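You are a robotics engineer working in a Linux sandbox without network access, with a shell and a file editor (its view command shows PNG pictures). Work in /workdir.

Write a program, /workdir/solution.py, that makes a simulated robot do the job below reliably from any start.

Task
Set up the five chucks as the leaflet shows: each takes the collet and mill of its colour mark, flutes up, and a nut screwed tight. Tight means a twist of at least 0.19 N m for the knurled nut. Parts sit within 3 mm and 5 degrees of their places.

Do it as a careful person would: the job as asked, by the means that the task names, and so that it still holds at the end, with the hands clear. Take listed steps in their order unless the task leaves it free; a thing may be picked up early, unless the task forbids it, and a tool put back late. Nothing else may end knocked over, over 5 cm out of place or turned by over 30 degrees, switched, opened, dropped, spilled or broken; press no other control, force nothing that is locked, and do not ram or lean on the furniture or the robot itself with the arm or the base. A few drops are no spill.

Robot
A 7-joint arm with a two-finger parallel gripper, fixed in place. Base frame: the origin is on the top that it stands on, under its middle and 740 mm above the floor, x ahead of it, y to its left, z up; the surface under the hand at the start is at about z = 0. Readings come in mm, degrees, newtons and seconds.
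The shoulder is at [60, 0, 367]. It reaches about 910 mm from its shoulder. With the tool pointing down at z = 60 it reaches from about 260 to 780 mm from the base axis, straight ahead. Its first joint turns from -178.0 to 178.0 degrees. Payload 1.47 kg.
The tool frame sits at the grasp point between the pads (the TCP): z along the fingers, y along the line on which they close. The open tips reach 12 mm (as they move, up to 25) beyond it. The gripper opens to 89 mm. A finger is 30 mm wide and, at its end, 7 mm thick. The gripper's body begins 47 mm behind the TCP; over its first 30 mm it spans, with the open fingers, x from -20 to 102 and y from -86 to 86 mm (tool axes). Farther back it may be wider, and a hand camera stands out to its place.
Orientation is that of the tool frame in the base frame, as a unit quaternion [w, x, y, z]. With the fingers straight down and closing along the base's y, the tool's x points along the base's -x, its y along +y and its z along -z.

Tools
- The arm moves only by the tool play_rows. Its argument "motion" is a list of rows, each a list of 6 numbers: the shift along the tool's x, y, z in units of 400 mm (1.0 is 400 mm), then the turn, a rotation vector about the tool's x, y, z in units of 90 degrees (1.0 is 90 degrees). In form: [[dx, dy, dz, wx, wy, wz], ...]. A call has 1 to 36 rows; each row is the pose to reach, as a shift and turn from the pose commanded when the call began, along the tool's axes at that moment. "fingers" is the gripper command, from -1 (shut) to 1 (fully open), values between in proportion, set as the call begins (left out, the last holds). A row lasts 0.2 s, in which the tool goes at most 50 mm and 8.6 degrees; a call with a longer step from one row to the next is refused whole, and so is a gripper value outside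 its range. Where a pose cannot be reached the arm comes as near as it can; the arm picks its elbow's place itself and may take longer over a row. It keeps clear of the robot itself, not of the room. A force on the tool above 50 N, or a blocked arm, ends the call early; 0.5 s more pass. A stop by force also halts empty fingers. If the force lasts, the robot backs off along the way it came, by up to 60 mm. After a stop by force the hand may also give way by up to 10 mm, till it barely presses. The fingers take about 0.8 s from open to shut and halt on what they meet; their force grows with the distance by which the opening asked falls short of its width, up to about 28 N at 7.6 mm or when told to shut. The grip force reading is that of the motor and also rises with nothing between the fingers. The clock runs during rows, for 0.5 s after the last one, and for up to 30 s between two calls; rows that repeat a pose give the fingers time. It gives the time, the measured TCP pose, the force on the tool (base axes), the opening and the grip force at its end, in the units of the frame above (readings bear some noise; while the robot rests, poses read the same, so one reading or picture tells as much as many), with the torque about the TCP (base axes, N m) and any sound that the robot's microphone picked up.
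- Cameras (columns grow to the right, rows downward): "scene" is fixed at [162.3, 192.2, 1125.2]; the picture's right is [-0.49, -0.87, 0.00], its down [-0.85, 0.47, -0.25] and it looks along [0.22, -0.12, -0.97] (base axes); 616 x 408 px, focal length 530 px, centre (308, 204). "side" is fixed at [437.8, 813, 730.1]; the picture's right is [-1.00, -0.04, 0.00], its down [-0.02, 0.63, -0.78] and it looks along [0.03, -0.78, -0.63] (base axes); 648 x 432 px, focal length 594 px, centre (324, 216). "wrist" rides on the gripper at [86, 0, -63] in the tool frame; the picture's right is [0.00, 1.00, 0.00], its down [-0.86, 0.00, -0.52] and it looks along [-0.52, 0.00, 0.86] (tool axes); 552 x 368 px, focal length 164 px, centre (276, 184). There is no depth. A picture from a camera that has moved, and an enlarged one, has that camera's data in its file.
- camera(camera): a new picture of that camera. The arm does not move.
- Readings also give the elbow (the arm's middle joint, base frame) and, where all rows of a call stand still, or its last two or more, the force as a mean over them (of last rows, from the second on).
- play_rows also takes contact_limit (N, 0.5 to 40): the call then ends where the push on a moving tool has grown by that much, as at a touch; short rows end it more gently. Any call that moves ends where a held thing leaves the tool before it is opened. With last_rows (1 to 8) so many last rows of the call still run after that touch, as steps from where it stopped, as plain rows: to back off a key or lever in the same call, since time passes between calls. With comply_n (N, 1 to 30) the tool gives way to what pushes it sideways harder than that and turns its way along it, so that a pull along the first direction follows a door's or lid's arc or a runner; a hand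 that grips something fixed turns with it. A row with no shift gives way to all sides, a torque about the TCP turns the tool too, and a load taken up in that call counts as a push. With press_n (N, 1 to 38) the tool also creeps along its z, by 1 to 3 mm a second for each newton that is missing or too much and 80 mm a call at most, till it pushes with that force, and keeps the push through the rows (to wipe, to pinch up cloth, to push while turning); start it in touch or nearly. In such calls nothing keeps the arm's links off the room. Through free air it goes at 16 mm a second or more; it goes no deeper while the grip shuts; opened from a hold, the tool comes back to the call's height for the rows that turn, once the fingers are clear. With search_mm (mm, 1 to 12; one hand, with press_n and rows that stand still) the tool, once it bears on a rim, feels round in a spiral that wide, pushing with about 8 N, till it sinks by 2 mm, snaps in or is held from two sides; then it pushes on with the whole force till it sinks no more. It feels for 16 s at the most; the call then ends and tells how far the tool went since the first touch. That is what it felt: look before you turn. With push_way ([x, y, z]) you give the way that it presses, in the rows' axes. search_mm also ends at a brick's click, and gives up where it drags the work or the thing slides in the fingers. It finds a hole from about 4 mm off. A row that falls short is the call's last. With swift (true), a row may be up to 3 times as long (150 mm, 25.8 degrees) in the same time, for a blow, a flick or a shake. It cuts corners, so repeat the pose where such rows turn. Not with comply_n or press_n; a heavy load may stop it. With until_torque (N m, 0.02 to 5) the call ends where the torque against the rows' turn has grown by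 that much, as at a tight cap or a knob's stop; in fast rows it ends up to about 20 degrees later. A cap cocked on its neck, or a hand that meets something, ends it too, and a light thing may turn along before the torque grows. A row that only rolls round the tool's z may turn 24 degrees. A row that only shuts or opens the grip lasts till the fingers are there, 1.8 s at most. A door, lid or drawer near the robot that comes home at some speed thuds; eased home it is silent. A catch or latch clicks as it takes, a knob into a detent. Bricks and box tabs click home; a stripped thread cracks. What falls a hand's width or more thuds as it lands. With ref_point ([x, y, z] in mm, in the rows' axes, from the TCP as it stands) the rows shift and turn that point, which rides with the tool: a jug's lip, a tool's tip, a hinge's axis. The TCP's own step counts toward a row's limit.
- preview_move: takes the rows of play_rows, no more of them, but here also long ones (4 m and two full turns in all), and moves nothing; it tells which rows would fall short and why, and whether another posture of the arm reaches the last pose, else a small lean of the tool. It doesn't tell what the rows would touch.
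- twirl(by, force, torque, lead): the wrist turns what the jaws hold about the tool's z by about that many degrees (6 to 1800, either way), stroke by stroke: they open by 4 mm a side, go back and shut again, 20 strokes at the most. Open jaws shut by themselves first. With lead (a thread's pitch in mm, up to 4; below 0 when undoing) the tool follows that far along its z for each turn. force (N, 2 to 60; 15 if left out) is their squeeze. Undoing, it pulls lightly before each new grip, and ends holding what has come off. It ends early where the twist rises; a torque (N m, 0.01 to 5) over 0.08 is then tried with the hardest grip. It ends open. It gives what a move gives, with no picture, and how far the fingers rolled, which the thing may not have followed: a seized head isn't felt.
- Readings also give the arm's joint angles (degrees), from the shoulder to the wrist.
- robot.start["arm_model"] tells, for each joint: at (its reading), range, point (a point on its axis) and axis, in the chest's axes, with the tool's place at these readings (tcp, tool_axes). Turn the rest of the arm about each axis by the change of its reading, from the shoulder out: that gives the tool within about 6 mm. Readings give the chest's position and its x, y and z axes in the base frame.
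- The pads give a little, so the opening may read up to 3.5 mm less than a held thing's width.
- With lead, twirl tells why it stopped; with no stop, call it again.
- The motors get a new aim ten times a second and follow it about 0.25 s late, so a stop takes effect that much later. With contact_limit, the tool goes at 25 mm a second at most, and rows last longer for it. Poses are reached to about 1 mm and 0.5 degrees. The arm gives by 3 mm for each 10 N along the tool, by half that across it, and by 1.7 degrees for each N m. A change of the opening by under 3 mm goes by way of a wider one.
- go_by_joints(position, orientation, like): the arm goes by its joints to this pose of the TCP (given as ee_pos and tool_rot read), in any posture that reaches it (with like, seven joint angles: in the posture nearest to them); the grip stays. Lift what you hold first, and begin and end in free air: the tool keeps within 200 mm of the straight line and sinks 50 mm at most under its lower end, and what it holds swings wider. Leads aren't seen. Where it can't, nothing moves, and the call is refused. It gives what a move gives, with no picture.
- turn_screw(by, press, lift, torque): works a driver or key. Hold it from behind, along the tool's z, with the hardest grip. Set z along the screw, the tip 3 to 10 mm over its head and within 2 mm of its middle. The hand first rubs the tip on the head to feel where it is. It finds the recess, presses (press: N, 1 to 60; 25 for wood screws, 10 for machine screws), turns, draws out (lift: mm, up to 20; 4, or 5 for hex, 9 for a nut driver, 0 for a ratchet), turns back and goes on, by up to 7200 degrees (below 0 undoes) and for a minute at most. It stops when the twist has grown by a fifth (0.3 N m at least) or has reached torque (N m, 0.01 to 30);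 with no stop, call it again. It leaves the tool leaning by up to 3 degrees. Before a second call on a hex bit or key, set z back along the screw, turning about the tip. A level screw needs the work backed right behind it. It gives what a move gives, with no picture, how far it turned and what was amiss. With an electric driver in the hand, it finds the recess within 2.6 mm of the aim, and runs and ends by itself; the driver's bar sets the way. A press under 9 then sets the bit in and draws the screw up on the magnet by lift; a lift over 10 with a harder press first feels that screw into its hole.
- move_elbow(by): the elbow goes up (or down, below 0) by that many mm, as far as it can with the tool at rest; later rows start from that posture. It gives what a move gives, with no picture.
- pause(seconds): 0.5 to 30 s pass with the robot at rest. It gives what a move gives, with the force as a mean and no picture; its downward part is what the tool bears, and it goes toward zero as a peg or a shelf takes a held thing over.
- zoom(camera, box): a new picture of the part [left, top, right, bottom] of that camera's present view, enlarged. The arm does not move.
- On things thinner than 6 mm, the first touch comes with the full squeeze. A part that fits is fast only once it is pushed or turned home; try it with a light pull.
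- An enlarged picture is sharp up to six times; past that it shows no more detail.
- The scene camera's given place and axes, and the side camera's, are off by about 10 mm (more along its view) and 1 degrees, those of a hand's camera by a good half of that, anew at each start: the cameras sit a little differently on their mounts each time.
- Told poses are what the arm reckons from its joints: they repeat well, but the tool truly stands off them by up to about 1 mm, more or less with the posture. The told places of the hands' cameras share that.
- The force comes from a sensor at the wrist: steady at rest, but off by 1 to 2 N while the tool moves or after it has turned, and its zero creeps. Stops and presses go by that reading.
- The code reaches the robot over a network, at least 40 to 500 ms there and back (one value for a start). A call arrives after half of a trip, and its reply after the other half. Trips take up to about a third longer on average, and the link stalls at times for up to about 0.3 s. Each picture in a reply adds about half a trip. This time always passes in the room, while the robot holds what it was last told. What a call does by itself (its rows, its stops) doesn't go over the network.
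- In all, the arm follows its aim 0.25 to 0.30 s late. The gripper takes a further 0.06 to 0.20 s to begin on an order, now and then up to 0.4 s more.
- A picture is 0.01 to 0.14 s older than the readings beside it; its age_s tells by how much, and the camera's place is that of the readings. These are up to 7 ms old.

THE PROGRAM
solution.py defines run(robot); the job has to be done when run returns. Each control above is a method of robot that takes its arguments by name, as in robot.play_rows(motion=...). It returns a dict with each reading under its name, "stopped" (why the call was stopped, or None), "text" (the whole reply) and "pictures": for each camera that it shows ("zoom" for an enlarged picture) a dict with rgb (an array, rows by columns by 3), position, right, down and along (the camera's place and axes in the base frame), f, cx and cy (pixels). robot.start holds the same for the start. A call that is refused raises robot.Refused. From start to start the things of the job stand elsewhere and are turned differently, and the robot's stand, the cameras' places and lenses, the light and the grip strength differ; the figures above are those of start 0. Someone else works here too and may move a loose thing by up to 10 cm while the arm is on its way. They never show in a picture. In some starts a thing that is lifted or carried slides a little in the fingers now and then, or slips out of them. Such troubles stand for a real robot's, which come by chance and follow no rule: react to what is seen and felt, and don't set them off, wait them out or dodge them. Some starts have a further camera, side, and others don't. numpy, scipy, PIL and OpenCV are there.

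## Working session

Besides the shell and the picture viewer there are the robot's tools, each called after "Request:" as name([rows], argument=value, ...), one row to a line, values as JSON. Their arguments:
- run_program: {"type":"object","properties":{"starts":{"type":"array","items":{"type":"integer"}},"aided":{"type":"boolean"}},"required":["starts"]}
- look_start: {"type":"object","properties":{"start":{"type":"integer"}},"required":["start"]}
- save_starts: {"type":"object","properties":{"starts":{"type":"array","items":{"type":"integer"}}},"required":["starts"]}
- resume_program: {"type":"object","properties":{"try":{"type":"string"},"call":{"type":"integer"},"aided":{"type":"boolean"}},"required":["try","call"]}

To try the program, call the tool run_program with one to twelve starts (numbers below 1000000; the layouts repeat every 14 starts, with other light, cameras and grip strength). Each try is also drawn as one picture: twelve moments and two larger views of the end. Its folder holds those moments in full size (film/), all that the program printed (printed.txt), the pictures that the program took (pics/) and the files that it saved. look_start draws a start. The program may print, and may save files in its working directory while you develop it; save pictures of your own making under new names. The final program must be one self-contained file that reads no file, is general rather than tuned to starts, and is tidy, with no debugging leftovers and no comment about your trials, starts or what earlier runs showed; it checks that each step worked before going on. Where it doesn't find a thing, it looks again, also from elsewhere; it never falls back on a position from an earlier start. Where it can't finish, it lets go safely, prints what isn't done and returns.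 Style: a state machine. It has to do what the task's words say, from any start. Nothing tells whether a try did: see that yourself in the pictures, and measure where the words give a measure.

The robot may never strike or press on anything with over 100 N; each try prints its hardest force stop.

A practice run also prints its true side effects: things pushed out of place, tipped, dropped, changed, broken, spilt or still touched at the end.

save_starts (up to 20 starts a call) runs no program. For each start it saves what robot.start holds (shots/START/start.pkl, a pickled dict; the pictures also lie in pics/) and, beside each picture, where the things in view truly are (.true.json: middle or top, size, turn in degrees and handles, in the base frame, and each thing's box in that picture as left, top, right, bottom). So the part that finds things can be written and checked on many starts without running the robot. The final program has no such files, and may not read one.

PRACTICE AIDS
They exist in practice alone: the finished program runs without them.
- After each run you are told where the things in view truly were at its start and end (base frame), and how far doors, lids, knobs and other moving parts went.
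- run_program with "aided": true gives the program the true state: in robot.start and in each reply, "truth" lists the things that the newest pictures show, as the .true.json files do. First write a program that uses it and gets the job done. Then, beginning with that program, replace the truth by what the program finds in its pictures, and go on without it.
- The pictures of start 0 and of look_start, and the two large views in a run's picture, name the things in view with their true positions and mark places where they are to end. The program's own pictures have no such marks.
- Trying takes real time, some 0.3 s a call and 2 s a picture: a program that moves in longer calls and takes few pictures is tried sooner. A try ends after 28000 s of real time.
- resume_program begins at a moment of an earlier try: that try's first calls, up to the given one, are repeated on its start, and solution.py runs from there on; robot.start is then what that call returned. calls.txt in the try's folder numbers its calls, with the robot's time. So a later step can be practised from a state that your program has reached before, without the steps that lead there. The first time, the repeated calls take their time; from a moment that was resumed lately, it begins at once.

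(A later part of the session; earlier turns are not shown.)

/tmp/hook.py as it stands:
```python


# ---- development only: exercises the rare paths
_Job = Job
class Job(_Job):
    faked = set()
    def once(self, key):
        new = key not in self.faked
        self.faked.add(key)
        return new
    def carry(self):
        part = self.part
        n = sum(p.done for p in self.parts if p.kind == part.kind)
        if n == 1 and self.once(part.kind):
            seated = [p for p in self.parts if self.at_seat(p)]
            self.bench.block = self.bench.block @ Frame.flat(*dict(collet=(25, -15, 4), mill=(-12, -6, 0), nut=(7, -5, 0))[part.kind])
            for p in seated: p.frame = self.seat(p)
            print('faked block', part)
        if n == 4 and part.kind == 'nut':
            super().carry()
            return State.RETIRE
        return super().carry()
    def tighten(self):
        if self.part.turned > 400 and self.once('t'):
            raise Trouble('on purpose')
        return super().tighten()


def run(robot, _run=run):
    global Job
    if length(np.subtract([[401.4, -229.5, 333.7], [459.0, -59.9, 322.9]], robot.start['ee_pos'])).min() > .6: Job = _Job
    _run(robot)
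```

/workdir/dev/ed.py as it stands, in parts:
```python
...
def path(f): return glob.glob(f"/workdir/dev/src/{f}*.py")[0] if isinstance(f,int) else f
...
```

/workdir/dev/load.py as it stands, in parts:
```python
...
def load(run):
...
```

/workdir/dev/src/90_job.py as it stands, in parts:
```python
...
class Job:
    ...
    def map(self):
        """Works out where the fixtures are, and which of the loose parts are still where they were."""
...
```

```bash
cd /workdir/dev; cat src/80_plan.py; cat rec.py src/11_dev.py py
```

```text
# ---------------------------------------------------------------- planning

LEANS = (0, -10, 10, -20, 20, -30, 30, -38, 38, -45, 45, -52, 52)
FINGER_ROOM = 12.
MOST_ROLL = 148.
EASY_REACH = 450.
# Ways out from a grasp, each as a shift and a step back along the fingers.
BACKWARD = [(0, 0, 0, 60)]
UPWARD = [(0, 0, 45, 30), (0, 0, 80, 0)]
SIDEWAYS = [(*way, 0) for way in circle(60, 25, 8)]


class Plan(NamedTuple):
    """A row of tool poses, and the posture in which to begin it."""
    cost: float
    path: list = None
    posture: np.ndarray = None
    stroke: float = 0.


class Transfer(NamedTuple):
    """How to pick a part up, and whether it is only to be parked for a better grip."""
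    pick: Plan
    opening: float
    parking: bool


NO_PLAN = Plan(np.inf)
cost_of = attrgetter("cost")


def posture_cost(q):
    swivel = np.sin(np.radians(q[..., 1])) * np.sin(np.radians(q[..., 2]))
    stretch = np.maximum(52 - q[..., 3], 0)
    cramp = np.maximum(25 - joint_margin(q), 0)
    return ((swivel / .4) ** 2 + (q[..., 2] / 80) ** 2 + (q[..., 4] / 60) ** 2 + (q[..., 6] / 110) ** 4
            + (stretch / 6) ** 2 + (cramp / 10) ** 2)


def usable(q):
    return (joint_margin(q) > 8) & (q[..., 3] > 38) & (np.abs(q[..., 2]) < 115)


def crowding(gaps, least, ample):
    """A cost that grows as a gap shrinks from ample, and is endless under least."""
    return np.where(gaps < least, np.inf, 4 * (np.maximum(ample - gaps, 0) / (ample - least)) ** 2)


def hand_cost(tools, spheres, solids):
    """For each option, how closely the hand passes the solids in any of its poses."""
    doubt = np.clip(-spheres[:, 2] - 72, 0, 6)
    centres = np.stack([tool.points(spheres[:, :3]) for tool in tools])
    middle = centres.mean((0, 1, 2))
    extent = length(centres - middle).max() + 60
    cost = np.zeros(centres.shape[1])
    for solid in solids:
        if solid.distance(middle) < extent:
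            gaps = solid.distance(centres).min(0) - spheres[:, 3]
            cost += np.where(gaps.min(1) < 1, np.inf, 2 * crowding((gaps - doubt).min(1), -5, 14))
    return cost


def choose(tools, costs, solids, stroke=0.):
    """The best of several rows of tool poses, with a posture that can follow it.

    tools lists, for each step, the poses of all options. With a stroke, the last
    joint must be free to turn on by that much at the last step.
    """
    options = np.flatnonzero(np.isfinite(costs))
    rolls = np.arange(-MOST_ROLL, MOST_ROLL - stroke, 1.5)
    last = tools[-1].pick(options)
    qs = postures(Frame(last.p[:, None], last.R[:, None]), rolls).reshape(-1, 7)
    options = np.repeat(options, 4 * len(rolls))
    kept = np.flatnonzero(usable(qs))
    kept = kept[link_frames(qs[kept])[3].p[:, 2] > 290]
    kept = kept[::len(kept) // 3000 * 2 + 1]
    options, chain = options[kept], [qs[kept]]
    for tool in tools[-2::-1]:
        chain.insert(0, nearest_posture(tool.pick(options), chain[0]))
    chain = np.stack(chain, 1)
    smooth = (length(np.diff(link_frames(chain)[3].p, axis=1)) < 170).all(1)
    cost = costs[options] + posture_cost(chain + np.eye(7)[6] * stroke / 2).max(1)
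    order = np.flatnonzero(usable(chain).all(1) & smooth)
    order = order[np.argsort(cost[order])]
    turning = np.outer(np.arange(30, stroke + 1, 30), np.eye(7)[6])
    best = NO_PLAN
    for i in range(0, len(order), 150):
        batch = order[i:i + 150]
        if cost[batch[0]] >= best.cost:
            break
        frames = link_frames(np.concatenate([chain[batch], chain[batch, -1:] + turning], 1))
        total = (cost[batch] + crowding(self_gap(frames).min(1), 2, 25)
                 + crowding(arm_gap(frames, solids).min(1), 10, 40))
        k = batch[total.argmin()]
        if total.min() < best.cost:
            best = Plan(total.min(), [tool.pick(options[k]) for tool in tools], chain[k, 0], stroke)
    return best


def round_about(frame, grip, pitch):
    """The tool's poses for a grip on a part at frame, all round the part's axis."""
    angles = np.arange(0, 360, pitch)
    return frame @ Frame(np.zeros((len(angles), 3)), rot(2, angles)) @ grip


def step_back(tools, grip):
    """A camera that looks down a standing part's axis is drawn back, to see the part's side too."""
    return tools.moved(-70 * unit(tools.z * [1, 1, 0]) * (np.minimum(grip.R[2, 0], tools.R[:, 2, :1]) > .25))


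def behind_finger(tools, point, opening):
    """Whether a finger hides the point from the camera."""
    finger = Solid(Frame.flat(0, 0), (-17, opening / 2, -50), (17, opening / 2 + 17, tip_reach(opening)))
    return np.any([hides(finger, WRIST_CAMERA.p, tools.inverse().point(point) * [1, side, 1]) for side in (1, -1)], 0)


def lowest_tip(part, grip):
    """How far above a held part's foot the fingers end."""
    return grip.points(grid((-15, 15), [0], [tip_reach(2 * part.radius)]))[:, 2].min()


def plan_pick(part, grip, solids, slack=0):
    """The path runs: look, hover, lifted, grasp. Slack lets the hand pass that much closer."""
    width = 2 * part.radius
    empty = np.r_[hand_spheres(width + FINGER_ROOM - slack), finger_spheres(width)]
    laden = hand_spheres(width, part.spheres(grip.inverse()) - [0, 0, 0, 3])
    for spheres in (empty, laden):
        spheres[spheres[:, 2] < -30, 3] -= slack
    if part.tilt() > LYING:  # the fingertips may brush the ground
        solids = [solid._replace(frame=solid.frame.moved(-3 * UP)) for solid in solids]
    grasps = round_about(facing(part.frame, part.frame.p + [1, 0, 1e3]), grip, 3.75)
    level = np.abs(grasps.R[:, 2, 1]) < (.05 if part.tilt() > LYING else .3) + slack / 10
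    free = np.flatnonzero(level & np.isfinite(hand_cost([grasps], empty, solids)))
    lift = max(part.lift, part.entry + 8 - part.frame.p[2]) if part.on_chuck() else part.lift
    over = max(lift, part.height + 3 - lowest_tip(part, grip))
    best = NO_PLAN
    for extra, rise, exits in ((0, lift, BACKWARD), (1, lift, UPWARD), (3, over, SIDEWAYS)):
        if len(free) and extra + 4 < best.cost:
            grasp, exits = grasps.pick(np.repeat(free, len(exits))), np.tile(exits, (len(free), 1))
            lifted = grasp.moved(UP * rise)
            passed = [lifted.moved(share * (exits[:, :3] - grasp.z * exits[:, 3:])) for share in (0, .3, .6, 1)]
            look = step_back(passed[-1], grip)
            costs = extra + hand_cost([look, grasp] + passed, empty, solids) + hand_cost(passed, laden, solids) / 4
            costs += 6 * behind_finger(look, part.frame.point(UP * part.mark), width + FINGER_ROOM - slack)
            costs += 6 * sum(length(grasp.p - miss) < 12 for miss in part.misses)
            best = min(best, choose([look, passed[-1], lifted, grasp], costs, solids), key=cost_of)
    return best


def plan_place(part, grip, target, rise, solids, strokes=(0,)):
    """The path runs: look, hover, release."""
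    release = round_about(target, grip, 7.5)
    hover = release.moved(UP * rise)
    look = step_back(hover, grip)
    width = 2 * part.radius
    spheres = np.r_[hand_spheres(width + FINGER_ROOM - 2), finger_spheres(width)]
    best = NO_PLAN
    for extra, stroke in enumerate(strokes):
        if extra < best.cost:
            poses = [look] + [release.moved(UP * rise * share) for share in (0, .3, .6, 1)]
            poses += [release @ Frame(UP * 4.5, rot(2, roll)) for roll in np.arange(0, stroke + 1, 7.5) if stroke]
            plan = choose([look, hover, release], extra + hand_cost(poses, spheres, solids), solids, stroke)
            best = min(best, plan, key=cost_of)
    return best


def release_height(part, grip):
    """The height of a part's foot at which the fingers let go of it over a chuck."""
    return part.seat if part.kind == "nut" else max(part.seat, part.entry + 2.5 - lowest_tip(part, grip))


def plan_insert(part, grip, chuck, solids):
    foot = release_height(part, grip)
    if foot > part.entry - 8:
        return NO_PLAN
    strokes = (240, 180, 120, 90, 60) if part.kind == "nut" else (0,)
    return plan_place(part, grip, chuck.moved(UP * foot), part.entry + part.spare - foot, solids, strokes)


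def parking_places(near, bench, solids):
    """Free spots of the mat, the handiest first."""
    places = spots(bench.top, 20, 15).reshape(-1, 3)
    others = [solid for solid in solids if solid is not bench.top]
    room = np.min([distance_to(others, places), distance_to(others, places + UP * 90) - 20, bench.inset(places)], 0)
    strain = np.maximum(np.abs(reach_of(places) - EASY_REACH) - 140, 0)
    cost = length(places - near) + 8 * np.maximum(90 - room, 0) + 5 * strain
    for _ in range(8):
        place = places[np.where(room > 50, cost, np.inf).argmin()] * [1, 1, 0]
        yield place
        cost[length(places - place) < 90] = np.inf


def can_stand(part, grip):
    return angle_between(-grip.z, UP) < STEEP and lowest_tip(part, grip) > -3


def plan_park(part, grip, upright, places, solids):
    """A plan to stand or lay a part at one of the places, such that it is easy to pick up again."""
    parked = copy(part)
    if upright:
        tilt, yaws, lean, short = 0, [0], 0, max(2 - lowest_tip(part, grip), 0)
    else:
        tilt, yaws, lean, short = part.flat, (180, 135, 225, 90, 270), -45, 15
    for place, yaw in product(places, yaws):
        parked.frame = part.rest(tilt, azimuth_of(place) + yaw).moved(place)
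        plan = plan_place(part, grip, parked.frame.moved(UP * short), 50, solids)
        if plan.path and plan_pick(parked, parked.grip(lean), solids).path:
            return plan
    return NO_PLAN


def grips(part):
    """The leans and heights at which a part may be gripped, each with a cost."""
    tilt = part.tilt()
    for higher, slope in product(part.shifts, LEANS):
        cost = 3.7 * np.sqrt(abs(higher))
        if tilt < LYING:
            yield slope, higher, cost + (slope / 18) ** 2 + 2 * bool(slope)
        else:
            for lean in (slope - tilt, slope + tilt):
                if abs(lean) < 146:
                    yield lean, higher, cost + (slope / 40) ** 2


def holds_true(part, lean, higher):
    """Whether a grip holds the part well enough to set it into its chuck."""
    if part.kind == "nut":
        return lean == 0 and part.tilt() < ASKEW
    return abs(lean) < 62 and (part.tilt() < LYING or abs(higher) < 5)


def plan_transfer(part, bench, solids):
    """The best way to pick a part up such that it can also be set down; None if there is none."""
    chuck = bench.chuck(part.colour)
    if part.kind == "nut" and not plan_insert(part, Nut(part.colour).grip(), chuck, solids).path:
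        raise Trouble(f"the hand cannot get at the {part.colour} chuck")
    options = [(cost + (24 if part.kind == "nut" and abs(lean) > STEEP else 12), lean, higher, True)
               for lean, higher, cost in grips(part)]
    options += [(cost, lean, higher, False) for lean, higher, cost in grips(part) if holds_true(part, lean, higher)]
    for slack in (0, 3, 6):
        best, least, picks = None, np.inf, {}
        for cost, lean, higher, parking in sorted(options):
            if cost >= least:
                break
            grip = part.grip(lean, higher)
            pick = picks[lean, higher] = picks.get((lean, higher)) or plan_pick(part, grip, solids, slack)
            if cost + pick.cost < least and not (parking and best and not best.parking and part.kind != "nut"):
                if parking:
                    places = parking_places(part.frame.p, bench, solids)
                    place = plan_park(part, grip, can_stand(part, grip), places, solids)
                else:
                    place = plan_insert(part, grip, chuck, solids)
                if place.path:
                    best, least = Transfer(pick, 2 * part.radius + FINGER_ROOM - slack, parking), cost + pick.cost
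                    note("option", lean, higher, slack, parking, least)
        if best:
            return best
    return None


def plan_nudge(part, solids):
    """A plan to roll a part out of a tight spot with the shut fingers. The path runs: hover, touch, end."""
    tilt = np.radians(part.tilt())
    over_mark = min(part.radius / (np.sin(tilt) + 1e-6), part.height - part.mark if np.cos(tilt) > .7 else np.inf,
                    part.mark if np.cos(tilt) < -.7 else np.inf)
    heading, roll, _ = grid(bearing(*part.frame.z[1::-1]) + np.arange(0, 360, 30), (0, 180), [0]).T
    ways, axes = rot(2, heading)[..., 0], rot(2, heading + roll) @ rot(0, 180)
    touch = part.frame.point(UP * part.mark) + UP * (over_mark + tip_reach(0)) + ways * max(16.2 - part.radius, 0)
    path = [Frame(touch + shift, axes) for shift in (UP * 50 + ways * 10, 0, ways * 30)]
    lengthwise = np.abs(ways @ part.frame.z)
    free = (gap(part.frame.moved(ways * 25 + UP * 4), part.shape, solids) > 1) & (lengthwise < .6)
    costs = hand_cost([tool.moved(ways * 4) for tool in path], hand_spheres(0), solids)
    return choose(path, np.where(free, costs + 30 * lengthwise, np.inf), solids)


def shoves(part):
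    """Ways to push a part: a cost, the course, where and how thick its rear is, and the room that it needs."""
    if abs(part.frame.z[2]) > .6:
        low = np.r_[part.frame.p[:2], part.rims(part.frame)[:, 2].min() + 10]
        for course in rot(2, np.arange(0, 360, 10)):
            yield 0, course, low - course[:, 0] * part.radius, 10, 35
    else:
        ends = part.spheres(part.frame)[[0, -1]]
        for askew, backward in product(about(0, 3, 7), (0, 1)):
            course = rot(2, bearing(*part.frame.z[1::-1]) + askew + 180 * backward)
            yield abs(askew), course, ends[backward, :3], ends[backward, 3], 15


def plan_shove(part, bench, solids):
    """A plan to push a fallen part out of a gap with the shut fingers. The path runs: hover, start, end."""
    bottom = part.spheres(part.frame)[:, 2].min()
    raised = [solid for solid in solids if solid.frame.p[2] + solid.high[2] > bottom]
    roll, lean, cant = grid((0, 90, 180, 270), about(0, 20, 2), about(0, 10, 3)).T
    face, runs = grid(np.linspace(-15, 15, 7), (-7, 0, 7), [tip_reach(0)]), np.arange(20, 200, 10)
    best = NO_PLAN
    for cost, course, rear, radius, need in shoves(part):
        way = course[:, 0]
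        moved = part.frame.moved(grid(runs, (0, -20, 20), [0]).reshape(3, -1, 3) @ course.T)
        room = np.where(bench.inset(moved.p) > 60, gap(moved, part.shape, raised), -np.inf)
        free = runs[(room.max(0) > need) & (np.minimum.accumulate(room[0]) > -4)]
        if len(free) and cost + free[0] / 20 < best.cost:
            axes = course @ rot(2, roll) @ rot(1, lean) @ rot(0, 180 + cant)
            tips = face @ transposed(axes)
            lowest = tips[..., 2:] < tips[..., 2:].min(1, keepdims=True) + .5
            shifts = grid([0], np.linspace(-12, 12, 9), (3 - radius, radius - 4.5)) @ course.T
            origins = shifts[:, None] - (tips * lowest).sum(1) / lowest.sum(1)
            miss = length(np.cross(origins[:, :, None] + tips, way)).min(-1).ravel()
            start = Frame(rear - 22 * way + origins.reshape(-1, 3), np.tile(axes, (len(shifts), 1, 1)))
            start, miss = start.pick(miss < radius - 2), miss[miss < radius - 2]
            path = [start.moved(-50 * start.z)] + [start.moved(way * run) for run in np.linspace(0, free[0] + 22, 10)]
            costs = hand_cost(path, hand_spheres(0), solids) + hand_cost(path[:2], hand_spheres(0), [part.solid()])
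            costs += miss + cost + free[0] / 20
            best = min(best, choose(path[:2] + path[-1:], costs, solids), key=cost_of)
    return best


def plan_look(points, distance, slants, headings, rolls, solids, screens):
    """A plan to aim the camera at the points, past the screens.

    Its line of sight is off the vertical by one of the slants, toward one of the
    headings; the camera's side of the hand is turned to one of the rolls.
    """
    slant, heading, roll = grid(slants, headings, rolls).T
    axes = rot(2, heading) @ rot(1, -slant) @ rot(2, roll - heading) @ rot(1, -20) @ rot(0, 180)
    tools = Frame(points.mean(0) - axes @ (WRIST_CAMERA.p + distance * rot(1, -20)[:, 2]), axes)
    eyes = tools.point(WRIST_CAMERA.p)[:, None]
    hidden = np.any([hides(screen, eyes, points) for screen in screens], 0).mean(1)
    costs = crowding(gap(tools, hand_spheres(WIDE), solids), 25, 60) + np.where(hidden > .7, np.inf, 20 * hidden)
    costs += ((slant - slants[0]) / 10) ** 2 + ((heading - headings[0]) / 25) ** 2 + ((roll - rolls[0]) / 20) ** 2
    return choose([tools], costs, solids)




# ---- development only: recorder
import pickle as _pickle, time as _time, traceback as _tb
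_run = run
LOG = []
class _Rec:
    def __init__(s, robot):
        s._r = robot; s.start = robot.start; s.Refused = robot.Refused
        s._add('start', {}, robot.start)
    def _add(s, name, kw, r):
        d = {k: v for k, v in r.items() if k != 'pictures'}
        d['pictures'] = {c: {k: v for k, v in p.items() if k != 'rgb'} for c, p in r.get('pictures', {}).items()}
        d['text'] = '\n'.join(l for l in d.get('text', '').split('\n') if not l.startswith('truth'))
        LOG.append(dict(name=name, kw=kw, reply=d, wall=_time.time(), cpu=_time.process_time(), mb=__import__('resource').getrusage(0).ru_maxrss // 1024,
                        stack=[f.name for f in _tb.extract_stack()[-9:-2]]))
    def __getattr__(s, name):
        def f(**kw):
            try: r = getattr(s._r, name)(**kw)
            except s._r.Refused as e:
                s._add(name, kw, dict(refused=str(e))); raise
            s._add(name, kw, r); return r
        return f
def _plain(x):
    if isinstance(x, Frame): return dict(F=(x.p, x.R))
    if isinstance(x, (tuple, list)): return [_plain(y) for y in x]
    return x
def run(robot):
    np.set_printoptions(precision=1, suppress=True, linewidth=170)
    try: _run(_Rec(robot))
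    finally:
        _pickle.dump(dict(log=LOG, notes=_plain(NOTES)), open('log.pkl', 'wb'))
        print('calls', len(LOG), 'wall', round(LOG[-1]['wall'] - LOG[0]['wall']), 'cpu', round(LOG[-1]['cpu'] - LOG[0]['cpu']), 'MB', LOG[-1]['mb'])
NOTES = []
def note(*what):
    NOTES.append((len(globals().get('LOG', [])),) + what)


#!/bin/bash
cd /workdir/dev; PYTHONPATH=/workdir/dev:$PYTHONPATH python "$@"
```

```bash
cd /workdir/dev; cat src/50_vision.py; sed -n '/^class Arm/,$p' src/40_motion.py
```

```text
# ------------------------------------------------------------------ vision

WRIST_CAMERA = Frame(np.array([86., 0., -63.4]), rot(1, -31.15) @ rot(2, 90))
MAT_COLOUR = np.array([88, 110, 90], np.float32)
ANY = (-2, -1, 998, 999)
# In a picture balanced on the mat: the hue, how far from it a shade is full and where it
# has faded, then saturation and value, each as: begins, full, still full, faded.
SHADES = {
    "red": (0, 9, 16, (.3, .5, 2, 3), (20, 40, 998, 999)),
    "yellow": (52, 8, 16, (.3, .5, 2, 3), (25, 150, 998, 999)),
    "green": (119, 15, 25, (.29, .44, 2, 3), (14, 28, 998, 999)),
    "blue": (228, 14, 24, (.3, .5, 2, 3), (20, 40, 998, 999)),
    "white": (0, 180, 181, (-2, -1, .13, .17), (115, 140, 998, 999)),
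    "pale": (0, 180, 181, (-2, -1, .1, .15), (55, 150, 998, 999)),
    "cream": (38, 15, 25, (-2, -1, .27, .35), (55, 150, 998, 999)),
    "wood": (25, 9, 12, (.2, .3, 2, 3), (20, 30, 998, 999)),
    "mat": (126, 25, 38, (.1, .15, .33, .41), (24, 36, 998, 999)),
    "black": (0, 180, 181, ANY, (-2, -1, 22, 36)),
    "grey": (0, 180, 181, (-2, -1, .1, .16), (-2, -1, 110, 140)),
    "slate": (245, 60, 80, (-2, -1, .3, .4), (-2, -1, 70, 100)),
}
DARK = "black grey slate"


def shade_of(colour):
    return "pale cream" if colour == "white" else colour


def tones_of(rgb):
    return np.log(rgb + 20)


def mat_pixels(rgb):
    r, g, b = np.moveaxis(rgb + 1, -1, 0)
    green = 2 * g / (r + b)
    return (g > 40) & (green > 1.12) & (green < 1.45) & (g > 1.04 * np.maximum(r, b))


class Mount:
    """Corrects the wrist camera's told poses.

    error holds the camera's shift and turn on the hand, then the errors of the joints' readings.
    """
    SPREAD = np.repeat([6, .7, .12], [3, 3, 7])

    def __init__(self):
        self.error = np.zeros(len(self.SPREAD))
        self.offsets = []

    def compare(self, camera, tool):
        self.offsets.append(camera.p - tool.point(WRIST_CAMERA.p))

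    def on_hand(self):
        return WRIST_CAMERA @ Frame(self.error[:3], turn(self.error[3:6]))

    def true(self, view, error):
        told = view.told.moved(-np.mean(self.offsets, 0))
        return drift(view.readings, error[6:]) @ told @ Frame(error[:3], turn(error[3:6]))

    def correct(self, views):
        for view in views:
            view.camera = self.true(view, self.error)
            view.tool = view.camera @ self.on_hand().inverse()


class View:
    """A picture, balanced on the mat's colour, with the camera that took it; that may ride on an arm."""

    def __init__(self, picture, arm=None, gain=1.):
        u, _, vt = np.linalg.svd(np.c_[picture["right"], picture["down"], picture["along"]])
        self.camera = self.told = Frame(np.array(picture["position"], float), u @ vt)
        self.focal, self.centre = picture["f"], np.array([picture["cx"], picture["cy"]]) - .5
        self.tool, self.readings, self.opening = (arm.tool, arm.readings, arm.opening) if arm else (None,) * 3
        self.raw, self.gain, self.masks = np.asarray(picture["rgb"], np.uint8), 1., {}
        mat = self.rgb[mat_pixels(self.rgb)]
        self.gain = MAT_COLOUR / np.median(mat, 0) if mat.size > .12 * self.raw.size else gain

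    @property
    def rgb(self):
        return cv2.GaussianBlur(np.float32(self.raw), (0, 0), .7) * np.float32(self.gain)

    def project(self, points, camera=None):
        v = (camera or self.camera).local(points)
        return self.centre + self.focal * v[..., :2] / np.maximum(v[..., 2:], 1e-3)

    def on_level(self, pixels, z):
        """Where the rays through these pixels meet the height z."""
        camera, slope = self.camera, (pixels - self.centre) / self.focal
        rays = slope @ camera.R[:, :2].T + camera.z
        return camera.p + rays * (z - camera.p[2]) / np.minimum(rays[..., 2:], -1e-3)

    def mask(self, shades):
        """How fully each pixel has one of the shades, which are named in one string; in bytes."""
        if shades not in self.masks:
            hue, saturation, value = cv2.split(cv2.cvtColor(self.rgb, cv2.COLOR_RGB2HSV))
            mask = np.zeros(hue.shape, np.float32)
            for middle, full, faded, saturations, values in (SHADES[name] for name in shades.split()):
                share = (np.interp(np.abs(wrap(hue - middle)), (full, faded), (1, 0))
                         * np.interp(saturation, saturations, (0, 1, 1, 0)) * np.interp(value, values, (0, 1, 1, 0)))
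                np.maximum(mask, share, out=mask)
            self.masks[shades] = np.uint8(255 * mask + .5)
        return self.masks[shades]

    @cached_property
    def past_hand(self):
        """A mask of where the hand does not fill the picture."""
        free = np.full(self.raw.shape[:2], 255, np.uint8)
        if self.tool:
            half, tip = self.opening / 2, tip_reach(self.opening)
            pieces = [grid((-24, 24), (-56, 56), (-44, -75))]
            for side in (np.ones(2), -np.ones(2)):
                root = grid((-17, 17), side * (half, half + 17), (tip - 11, tip - 40))
                pieces += [grid((-16, 16), side * (half - .5, half + 8.5), (tip + 1.5, tip - 40)), root,
                           np.r_[root[1::2], grid((-20, 20), side * (10, 66 + half / 2), (-48, -75))]]
            for piece in pieces:
                self.blot(free, self.tool.points(piece))
        return free

    def blot(self, image, points):
        """Clears an image of this view's size within the outline of the points."""
        if (self.camera.local(points)[:, 2] > 0).any():
            corners = np.clip(self.project(points), -2e4, 2e4)
            cv2.fillConvexPoly(image, cv2.convexHull(corners.astype(np.int32)), 0)

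    def change(self, former):
        """How fully each pixel differs from a former view that was taken from the same place."""
        pixels = former.project(self.on_level(np.indices(self.raw.shape[1::-1]).T, 20))
        low, high = (sample(bound(tones_of(former.rgb), np.ones((3, 3))), pixels) for bound in (cv2.erode, cv2.dilate))
        tones = tones_of(self.rgb)
        tones -= np.median(tones - (low + high) / 2, (0, 1))
        change = np.interp(np.maximum(low - tones, tones - high).max(-1), (.12, .3), (0, 1))
        return np.float32(change * (sample(former.past_hand, pixels) > .99))

    def sees(self, points, screens=()):
        """1 for points within the picture that neither the hand nor a screen hides."""
        seen = sample(self.past_hand, self.project(points))
        for screen in screens:
            seen = seen * ~hides(screen, self.camera.p, points)
        return seen

    def shows(self, shades, points):
        return sample(self.mask(shades), self.project(points))


class Eyes:
    """Takes pictures with the wrist camera."""

    def __init__(self, arm):
        self.arm, self.mount, self.gain = arm, Mount(), 1.
        self.lens = self.view(arm.robot.start["pictures"]["wrist"])
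        self.size = np.array(self.lens.raw.shape[1::-1])

    def view(self, picture):
        view = View(picture, self.arm, self.gain)
        self.mount.compare(view.told, self.arm.told)
        self.mount.correct([view])
        return view

    def whole(self):
        view = self.view(self.arm.robot.camera(camera="wrist")["pictures"]["wrist"])
        self.gain = view.gain
        return view

    def zoom(self, middle, share):
        """The part of the picture round middle that is this share of it wide and high."""
        middle = np.clip(middle, share / 2, 1 - share / 2)
        box = np.r_[(middle - share / 2) * self.size, (middle + share / 2) * self.size]
        return self.view(self.arm.robot.zoom(camera="wrist", box=[round(v) for v in box.tolist()])["pictures"]["zoom"])

    def on(self, points, margin=0.):
        """As large a picture as takes in these points, with a margin round them."""
        points = (points[:, None] + circle(margin, 0, 8)).reshape(-1, 3)
        camera = self.arm.tool @ self.mount.on_hand()
        places = np.clip(self.lens.project(points, camera) / self.size, 0, 1)
        return self.zoom((places.min(0) + places.max(0)) / 2, max(np.ptp(places, axis=0).max(), 1 / 6))


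def sample(image, pixels):
    """The image's values at the pixels, which may lie between its own; 0 outside it, 1 for a full byte."""
    flat = np.clip(pixels.reshape(-1, 2), -9, 9999).astype(np.float32)
    sheet = np.pad(flat, ((0, -len(flat) % 1024), (0, 0))).reshape(-1, 1024, 2)
    values = cv2.remap(image, sheet, None, cv2.INTER_LINEAR).reshape((-1,) + image.shape[2:])
    values = values[:len(flat)].reshape(pixels.shape[:-1] + image.shape[2:])
    return values / np.float32(255) if image.dtype == np.uint8 else values


def hides(solid, eye, points):
    """Whether the box round a solid lies between the eye and the points."""
    start = solid.frame.local(eye)
    ray = solid.frame.local(points) - start + 1e-9
    enter, leave = 0., 1.
    for k in range(3):
        a, b = ((bound[k] - start[..., k]) / ray[..., k] for bound in (solid.low, solid.high))
        enter, leave = np.maximum(enter, np.minimum(a, b)), np.minimum(leave, np.maximum(a, b))
    return enter < leave


def votes(views, shades, points, screens=()):
    """For each shade and point, the share of the views of the point that show the shade."""
    shown, seen = 0., .2
    for view in views:
        pixels, in_sight = view.project(points), view.sees(points, screens)
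        shown = shown + in_sight * np.array([sample(view.mask(shade), pixels) for shade in shades])
        seen = seen + in_sight
    return shown / seen


def flat_frames(poses):
    return Frame(np.c_[poses[:, :2], np.zeros(len(poses))], rot(2, poses[:, 2]))


def match(views, pattern, frames, screens=()):
    """How well a pattern, a list of shades, points and weight, fits at each frame."""
    return sum(weight * votes(views, [shades], frames.points(points), screens)[0].mean(-1)
               for shades, points, weight in pattern)


def search(score, poses, steps, keep=30, rounds=7):
    """Narrows poses (x, y, yaw) down to the best frame; gives it with its score."""
    moves = grid(*[(-1, 0, 1)] * 3) * steps
    for k in range(rounds):
        scores = np.concatenate([score(flat_frames(poses[i:i + 2000])) for i in range(0, len(poses), 2000)])
        best = poses[np.argsort(-scores)[:keep]]
        poses = np.unique((best[:, None] + moves * .55 ** (k + 1)).reshape(-1, 3).round(3), axis=0)
    return Frame.flat(*best[0]), scores.max()


def blobs(view, shades, z, least, most):
    """The middles, at height z, of the patches of these shades whose area is in range."""
    mask = (view.mask(shades) & view.past_hand) // 255
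    _, _, stats, middles = cv2.connectedComponentsWithStats(mask)
    places = view.on_level(middles[1:], z)
    areas = stats[1:, cv2.CC_STAT_AREA] * (view.camera.local(places)[:, 2] / view.focal) ** 2
    return places[(areas > least) & (areas < most)]


class Edge(NamedTuple):
    """Points along a thing's edge, points just inside them, and the inside's shade.

    The shade may also be "lighter", "darker" or "any".
    """
    points: np.ndarray
    along: np.ndarray
    inside: np.ndarray
    shade: str


def trace(view, frame, edge, reach, screens):
    """Finds an edge in a view within reach mm: gives pixels, normals and which hold."""
    points = frame.points(edge.points)
    pixels = view.project(points)
    normals = unit(view.project(frame.points(edge.points + .2 * edge.along)) - pixels)[:, ::-1] * [1, -1]
    inward = view.project(frame.points(edge.inside)) - pixels
    normals *= np.where((normals * inward).sum(1) > 0, -1, 1)[:, None]
    scale = view.focal / max(view.camera.local(points.mean(0))[2], 40)
    span = np.ceil(max(reach * scale, 2)) + 3
    offsets = np.arange(-span, span + .1, .5)
    probes = pixels[:, None] + offsets[:, None] * normals[:, None]
    rgb = sample(view.rgb, probes)
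    if edge.shade in ("lighter", "darker", "any"):
        level = np.log(rgb.max(-1) + 12) * (-1 if edge.shade == "darker" else 1)
    else:
        level = sample(view.mask(edge.shade), probes)
    step = level[:, :-10] - level[:, 10:]
    step = np.clip(np.abs(step) if edge.shade == "any" else step, 0, 1)
    slope = length(rgb[:, 7:-3] - rgb[:, 3:-7])
    free = sample(view.past_hand, probes) > .99
    strength = slope * step * (free[:, :-10] & free[:, 10:])
    rows = np.arange(len(pixels))
    best = np.clip((strength * (1 - .4 * np.abs(offsets[5:-5]) / span)).argmax(1), 1, strength.shape[1] - 2)
    before, peak, after = (slope[rows, best + k] for k in (-1, 0, 1))
    shift = offsets[best + 5] + .5 * np.clip(.5 * (after - before) / np.maximum(2 * peak - before - after, 1e-3), -1, 1)
    seen = view.sees(points, screens) > .99
    return pixels + shift[:, None] * normals, normals, seen, seen & (strength[rows, best] > .6), scale


def align(start, spread, sightings, reaches, screens=()):
    """Adjusts parameters, from start and within about spread of zero, until edges fit.

    sightings(parameters) lists view, camera, frame and a maker of edges. Gives the
    parameters and the share of the edge points in sight that fit.
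    """
    values = np.array(start, float)
    for reach in reaches:
        traced = [[(edge.points, *trace(view, frame, edge, reach, screens)) for edge in edges()]
                  for view, _, frame, edges in sightings(values)]

        def misses(trial):
            return np.concatenate([((view.project(frame.points(points), camera) - pixels) * normals).sum(1)[found]
                                   for (view, camera, frame, _), lines in zip(sightings(trial), traced)
                                   for points, pixels, normals, _, found, _ in lines])

        lines = sum(traced, [])
        scale = np.mean([line[-1] for line in lines])
        soft = max(.7, reach * scale / 4)

        def residuals(trial):
            miss = misses(trial) / soft
            return np.r_[np.sign(miss) * np.sqrt(np.log1p(miss ** 2)), trial / spread]

        values = least_squares(residuals, values, x_scale=spread, max_nfev=12, method="trf").x
    in_sight = sum(line[3].sum() for line in lines)
    least = .25 * max(sum(len(line[0]) for line in lines) for lines in traced)
    return values, (np.abs(misses(values)) < max(1., .35 * scale)).sum() / max(in_sight, least)


class Arm:
    """The robot's controls, with the latest readings and the commanded pose."""

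    def __init__(self, robot):
        self.robot = robot
        self.joint_errors = np.zeros(7)
        self.read(robot.start)
        self.aim = self.tool

    def read(self, reply):
        self.reply = reply
        axes = Rotation.from_quat(np.roll(reply["tool_rot"], -1)).as_matrix()
        self.told = Frame(np.array(reply["ee_pos"], float), axes)
        self.readings = np.array(reply["joint angles"], float)
        self.tool = drift(self.readings, self.joint_errors) @ self.told
        self.q = self.readings + self.joint_errors
        self.opening = reply["opening"]
        self.torque = np.array(reply["wrist_torque"], float)

    def cramped(self):
        return "out of reach" in self.reply["text"]

    def call(self, control, goal, **arguments):
        """Runs a control that is to end at goal, and tells whether it got there."""
        try:
            self.read(getattr(self.robot, control)(**arguments))
        except self.robot.Refused as refusal:
            raise NoWay(f"{control} was refused: {refusal}") from None
        halted = self.reply["stopped"] or "stopped" in self.reply["text"] or self.cramped()
        arrived = not halted and length(self.tool.p - goal.p) < 6
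        self.aim = goal if arrived else self.tool
        return arrived

    def line(self, goal, step=35., turn_step=8., opening=None, **options):
        """Moves the tool straight to goal, by at most step and turn_step a row."""
        change = self.aim.inverse() @ goal
        shift, twist = change.p, turn_of(change.R)
        count = int(np.clip(np.ceil(max(length(shift) / step, length(twist) / turn_step)), 1, 36))
        rows = np.outer(np.arange(1, count + 1) / count, np.r_[shift / 400, twist / 90])
        if opening is not None:
            options["fingers"] = float(np.clip(opening / 44.4 - 1, -1, 1))
        return self.call("play_rows", goal, motion=rows.tolist(), **options)

    def move(self, goal, **options):
        if not self.line(goal, **options):
            raise Trouble(f"a straight move ended early ({self.reply['stopped']})")

    def roll(self, angle, step, lead=0., **options):
        """Turns the tool about its z, advancing by lead a turn; gives how far it turned."""
        start, joint = self.aim, self.q[6]
        shares = np.linspace(0, 1, int(np.ceil(abs(angle) / step)) + 1)[1:]
        goal = start @ Frame(UP * lead * angle / 360, rot(2, angle))
        rows = np.outer(shares, [0, 0, lead * angle / 360 / 400, 0, 0, angle / 90])
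        if not self.call("play_rows", goal, motion=rows.tolist(), **options):
            x, y, _ = self.tool.R[:, 0] @ start.R
            angle = self.q[6] - joint + wrap(bearing(y, x) - self.q[6] + joint)
            self.aim = start @ Frame(UP * lead * angle / 360, rot(2, angle))
        return angle

    def grip(self, opening):
        self.line(self.aim, opening=opening)

    def feel_down(self, width):
        """Presses down and feels round in a spiral until what is held sinks in."""
        self.call("play_rows", self.aim, motion=[[0] * 6] * 10, press_n=5, search_mm=min(width, 8),
                  push_way=(-UP @ self.aim.R).tolist())
        self.aim = self.tool

    def rest(self):
        self.call("pause", self.aim, seconds=.5)

    def go_by_joints(self, start, goal):
        """Goes from one posture to the next; a move that is refused is made in halves, and at last by rows."""
        told = tool_at(goal - self.joint_errors)
        quaternion = np.roll(Rotation.from_matrix(told.R).as_quat(), 1)
        try:
            arrived = self.call("go_by_joints", tool_at(goal), position=told.p.tolist(),
                                orientation=quaternion.tolist(), like=goal.tolist())
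            return arrived or not self.reply["stopped"] and self.call("pause", tool_at(goal), seconds=1)
        except NoWay:
            if np.abs(goal - start).max() < 12:
                return self.line(tool_at(goal))
            return self.go_by_joints(start, (start + goal) / 2) and self.go_by_joints((start + goal) / 2, goal)

    def travel(self, goal, space):
        """Goes to the posture goal, clear of everything in space."""
        stops = Router(space, self.q, goal).find()
        for a, b in zip(stops, stops[1:]):
            for q in short_legs(a, b):
                if not self.go_by_joints(self.q, q):
                    raise Trouble(f"a move by the joints ended early ({self.reply['stopped']})")
```

```bash
cd /workdir/dev; cat lg.py t1.py v1.py ed.py; cat hook.py
```

```text
from load import *
exec(src())
from types import SimpleNamespace as NS
def thaw(x):
    if isinstance(x,dict) and 'F' in x: return Frame(*x['F'])
    if isinstance(x,list): return [thaw(y) for y in x]
    return x
def toolof(r): return Frame(np.array(r['ee_pos']),Rotation.from_quat(np.roll(r['tool_rot'],-1)).as_matrix())
class Run:
    def __init__(s,name):
        s.name=name=name if '_start' in name else name.replace('_','_start')
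        d=pickle.load(open(f'/workdir/runs/{name}/log.pkl','rb')); s.L=d['log']; s.N=thaw(d['notes']); s.m=Mount()
        files=sorted(glob.glob(f'/workdir/runs/{name}/pics/*.png'),key=lambda f:int(os.path.basename(f).split('_')[0]))
        n0=int(os.path.basename(files[0]).split('_')[0]); rest=[f for f in files if int(os.path.basename(f).split('_')[0])>n0 or not s.L[0]['reply']['pictures']]
        for i,l in enumerate(s.L):
            r=l['reply']
            if 'ee_pos' in r: tool,o,q=toolof(r),r['opening'],np.array(r['joint angles'])
            l['tool'],l['opening'],l['q']=tool,o,q
            for c,p in r['pictures'].items():
                p['file']=f'/workdir/runs/{name}/pics/{n0:03d}_{c}.png' if i==0 else rest.pop(0)
                if c=='wrist' or l['kw'].get('camera')=='wrist': s.m.compare(Frame(np.array(p['position'])),tool); l['pic']=p
        for n in s.notes('mount'): s.m.error=np.r_[n[2],np.zeros(7)][:13]
        if os.path.exists(f'/tmp/cal_{name}.pkl'): s.m.error,s.block=thaw(list(pickle.load(open(f'/tmp/cal_{name}.pkl','rb'))))
        s.bias=np.mean(s.m.offsets,0); s.gain=1.
        W=[i for i,l in enumerate(s.L) if l['name']=='camera' and 'pic' in l][:7]
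        if W: s.gain=np.median([s.view(i).gain*np.ones(3) for i in W],0)
    def notes(s,*k): return [n for n in s.N if n[1] in k]
    def view(s,i):
        while 'pic' not in s.L[i]: i-=1
        p=s.L[i]['pic']; l=s.L[i]; v=View(dict(p,rgb=np.ascontiguousarray(cv2.imread(p['file'])[:,:,::-1])),NS(tool=l['tool'],readings=l['q'],opening=l['opening']),s.gain); s.m.correct([v]); return v
    def brief(s,i):
        l=s.L[i]; r=l['reply']; kw={k:(np.round(v,1).tolist() if k in('like','position') else v) for k,v in l['kw'].items() if k not in('motion','orientation','camera','position')}
        if 'motion' in l['kw']: kw['m']=(len(l['kw']['motion']),(np.array(l['kw']['motion'][-1])*[400,400,400,90,90,90]).round(1).tolist())
        x=[t[:90] for t in r.get('text','').split('\n') if any(w in t for w in('stop','reach','sound','went','hear'))]
        return ' '.join(map(str,[i,l['name'],kw,'->',r.get('refused','')]+([r['ee_pos'],'F',r['force'],'o',r['opening'],l['q'].round()] if 'ee_pos' in r else [])+x))
def draw(v,solids,im=None,col=(255,0,255)):
    im=v.rgb.clip(0,255).astype(np.uint8) if im is None else im
    for s in solids:
        if s.round:
            for z in (s.low[2],s.high[2]): cv2.polylines(im,[np.int32(np.clip(v.project(s.frame.points(circle(s.high[0],z))),-5e3,5e3)*16)],True,col,1,cv2.LINE_AA,4)
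        else:
            P=grid(*zip(s.low,s.high)); u=np.int32(np.clip(v.project(s.frame.points(P)),-5e3,5e3)*16)
            for i in range(8):
                for j in range(i):
                    if (P[i]!=P[j]).sum()==1: cv2.line(im,tuple(u[i]),tuple(u[j]),col,1,cv2.LINE_AA,4)
    return im
def fmt(x):
    if isinstance(x,Frame): return f'<{x.p.round(1).tolist()} z{x.z.round(2).tolist()}>'
    if isinstance(x,(list,tuple)): return '['+' '.join(map(fmt,x))+']'
    if isinstance(x,(float,np.ndarray,np.floating)): return str(np.round(x,2).tolist())
    return str(x)
if __name__=='__main__':
    R=Run(sys.argv[1])
    if len(sys.argv)>2:
        for i in range(int(sys.argv[2]),int(sys.argv[3])):
            for n in R.notes('state','trouble'):
                if n[0]==i: print('  #',n[1:])
            print(R.brief(i))
    else:
        for n in R.notes('trouble'): print(n)
# compact trace of a run: t1.py RUN [filter]
from lg import *
R=Run(sys.argv[1]); flt=sys.argv[2] if len(sys.argv)>2 else ''; cur=''; lastopt=None
for n in R.N:
    if n[1]=='state': cur=n[3]
    if flt not in cur: continue
    if n[1]=='option': lastopt=n
    if n[1]=='plan': print(n[0],'plan',cur[:22],fmt(lastopt[2:]) if n[2] and lastopt else bool(n[2])); lastopt=None
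    if n[1]=='flipping': print(n[0],fmt(n[1:5]),bool(n[5][1]))
    if n[1]=='trouble': print(n[0],'  TROUBLE',n[2],n[3][:70])
    if n[1] in('examine','locate'):
        k=max(k for k in range(n[0]) if 'pic' in R.L[k]); p=dict(collet=Collet,mill=Mill,nut=Nut)[n[2]](n[3]); c=n[4].point(UP*p.height/2)
        t=min((t for t in R.L[k]['reply'].get('truth',[]) if n[2] in t['name']),key=lambda t:length(c-t['centre']),default=None)
        print(n[0],'  ',n[1],n[2],n[3],c.round().tolist(),round(angle_between(n[4].z,UP)),fmt(n[5:7]),t and (t['centre'],t['tilt']))
    if n[1] in ('foot','tight'): print(n[0],'  ',fmt(n[1:]))
# v1.py RUN:idx ... draws the traced edges of logged close looks
from y1 import *
ims=[]
for a in sys.argv[1:]:
    s,i=a.split(':'); R=Run(s); n=[n for n in R.notes('examine') if n[0]==int(i)][0]; p=dict(collet=Collet,mill=Mill,nut=Nut)[n[2]](n[3])
    V=[R.view(k) for k in [k for k in range(n[0]) if 'pic' in R.L[k]][-n[8]:]]; F=n[4]; c=F.point(UP*p.height/2)
    print(a,[(round(angle_between(m[2].z,UP)),fmt(np.array(m[3:],float))) for m in R.notes('guess') if m[0]==n[0]][:4])
    for v in V:
        im=np.pad(v.rgb.clip(0,255).astype(np.uint8),((300,300),(300,300),(0,0)))
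        u=v.project(c); sc=v.focal/length(v.camera.p-c); h=int((35 if p.kind!='mill' else 70)*sc); a0=(u-h).astype(int)
        im=im[a0[1]+300:a0[1]+300+2*h,a0[0]+300:a0[0]+300+2*h]; K=400/(2*h)
        im=cv2.resize(im,(400,400),interpolation=cv2.INTER_CUBIC); f=facing(F,v.camera.p)
        for e in p.edges(v,f):
            px,nr,seen,found,sc=trace(v,f,e,1,()); pr=v.project(f.points(e.points)); miss=((pr-px)*nr).sum(1)
            for q,fo,mi in zip((pr-a0+.5)*K-.5,found,miss): cv2.circle(im,tuple(np.int32(q.round())),1,(255,0,0) if not fo else (0,255,0) if abs(mi)<max(1,.35*sc) else (255,255,0),-1)
        ims.append(im)
    ims+=[0*im]*(3-len(V))
show(ims,3)
import glob
def path(f): return glob.glob(f"/workdir/dev/src/{f}*.py")[0] if isinstance(f,int) else f
def sub(f,a,b):
    f=path(f); s=open(f).read(); assert s.count(a)==1,(f,a,s.count(a)); open(f,'w').write(s.replace(a,b))
def between(f,a,b,new):
    f=path(f); s=open(f).read(); assert s.count(a)==1,(f,a,s.count(a)); i=s.index(a); j=s.index(b,i+1) if b else len(s); open(f,'w').write(s[:i]+new+s[j:])


# ---- development only: lets parts fall to practise the recovery
DROP = dict(collet=.25, mill=.45, nut=.4)
_Job = Job
class Job(_Job):
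    def __init__(self, robot):
        super().__init__(robot)
        self.rng = np.random.default_rng(int(np.asarray(robot.start['pictures']['wrist']['rgb']).sum()))
        self.doomed = {part for part in self.parts if self.rng.random() < DROP[part.kind]}
    def bring(self, plan):
        if self.part in self.doomed and plan.path is not None:
            self.doomed.remove(self.part)
            arm = self.arm
            space = Space(self.things(), self.bench.walls() + self.bench.headroom(), hand_spheres(arm.opening, self.part.spheres(self.held)), self.bench.toll)
            stops = Router(space, arm.q, plan.posture).find()
            qs = np.concatenate([np.linspace(a, b, 30) for a, b in zip(stops, stops[1:])])
            k = int(np.clip(self.rng.uniform(-.3, 1.3), 0, 1) * (len(qs) - 1))
            if k: self.go(qs[k])
            way = unit(tool_at(qs[min(k + 1, len(qs) - 1)]).p - tool_at(qs[k]).p)
            if k == len(qs) - 1: arm.move(plan.path[1].moved(self.rng.normal(0, 5, 3)))
            note('drop', str(self.part), arm.tool.p, k / len(qs))
            arm.line(arm.aim.moved(way * 50), step=17, opening=2 * self.part.radius + 20)
            arm.rest(); arm.rest()
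            arm.grip(0)
            raise Trouble(f"the {self.part} has left the fingers (on purpose)")
        super().bring(plan)
```

```bash
cd /workdir; cat > dev/near.py <<'E'
# near.py RUN x y z first last : crops of the pictures that have the point in frame
import sys,glob,cv2,numpy as np,os,json
run=sys.argv[1]; P=np.array(list(map(float,sys.argv[2:5]))); a,b=map(int,sys.argv[5:7]); N=int(sys.argv[7]) if len(sys.argv)>7 else 30
out=[]
for f in sorted(glob.glob(f'/workdir/runs/{run}/pics/*_zoom.json'),key=lambda f:int(os.path.basename(f).split('_')[0])):
    k=int(os.path.basename(f).split('_')[0])
    if not a<=k<=b: continue
    j=json.load(open(f)); d=P-j['position']; z=d@j['along']
    u=np.array([j['cx']+j['f']*(d@j['right'])/z,j['cy']+j['f']*(d@j['down'])/z])
    im=cv2.imread(f[:-4]+'png'); H,W=im.shape[:2]
    if z<=0 or not(5<u[0]<W-5 and 5<u[1]<H-5): continue
    h=80*j['f']/np.linalg.norm(d); K=110/h
    t=cv2.warpAffine(im,np.array([[K,0,110-K*u[0]],[0,K,110-K*u[1]]]),(220,220),flags=cv2.INTER_CUBIC)
    cv2.drawMarker(t,(110,110),(0,0,255),0,5); cv2.putText(t,str(k),(2,14),0,.5,(0,255,255),1); out.append(t)
print(len(out)); out=out[:N]
while len(out)%6: out.append(0*out[0])
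cv2.imwrite('/workdir/view/a.png',np.vstack([np.hstack(out[i:i+6]) for i in range(0,len(out),6)]))
E
python dev/near.py 029_start210 397 -284 14 400 900 30; cp view/a.png view/b.png;  python dev/near.py 029_start212 106 -320 15 300 1100 36
```

```text
43
63
```

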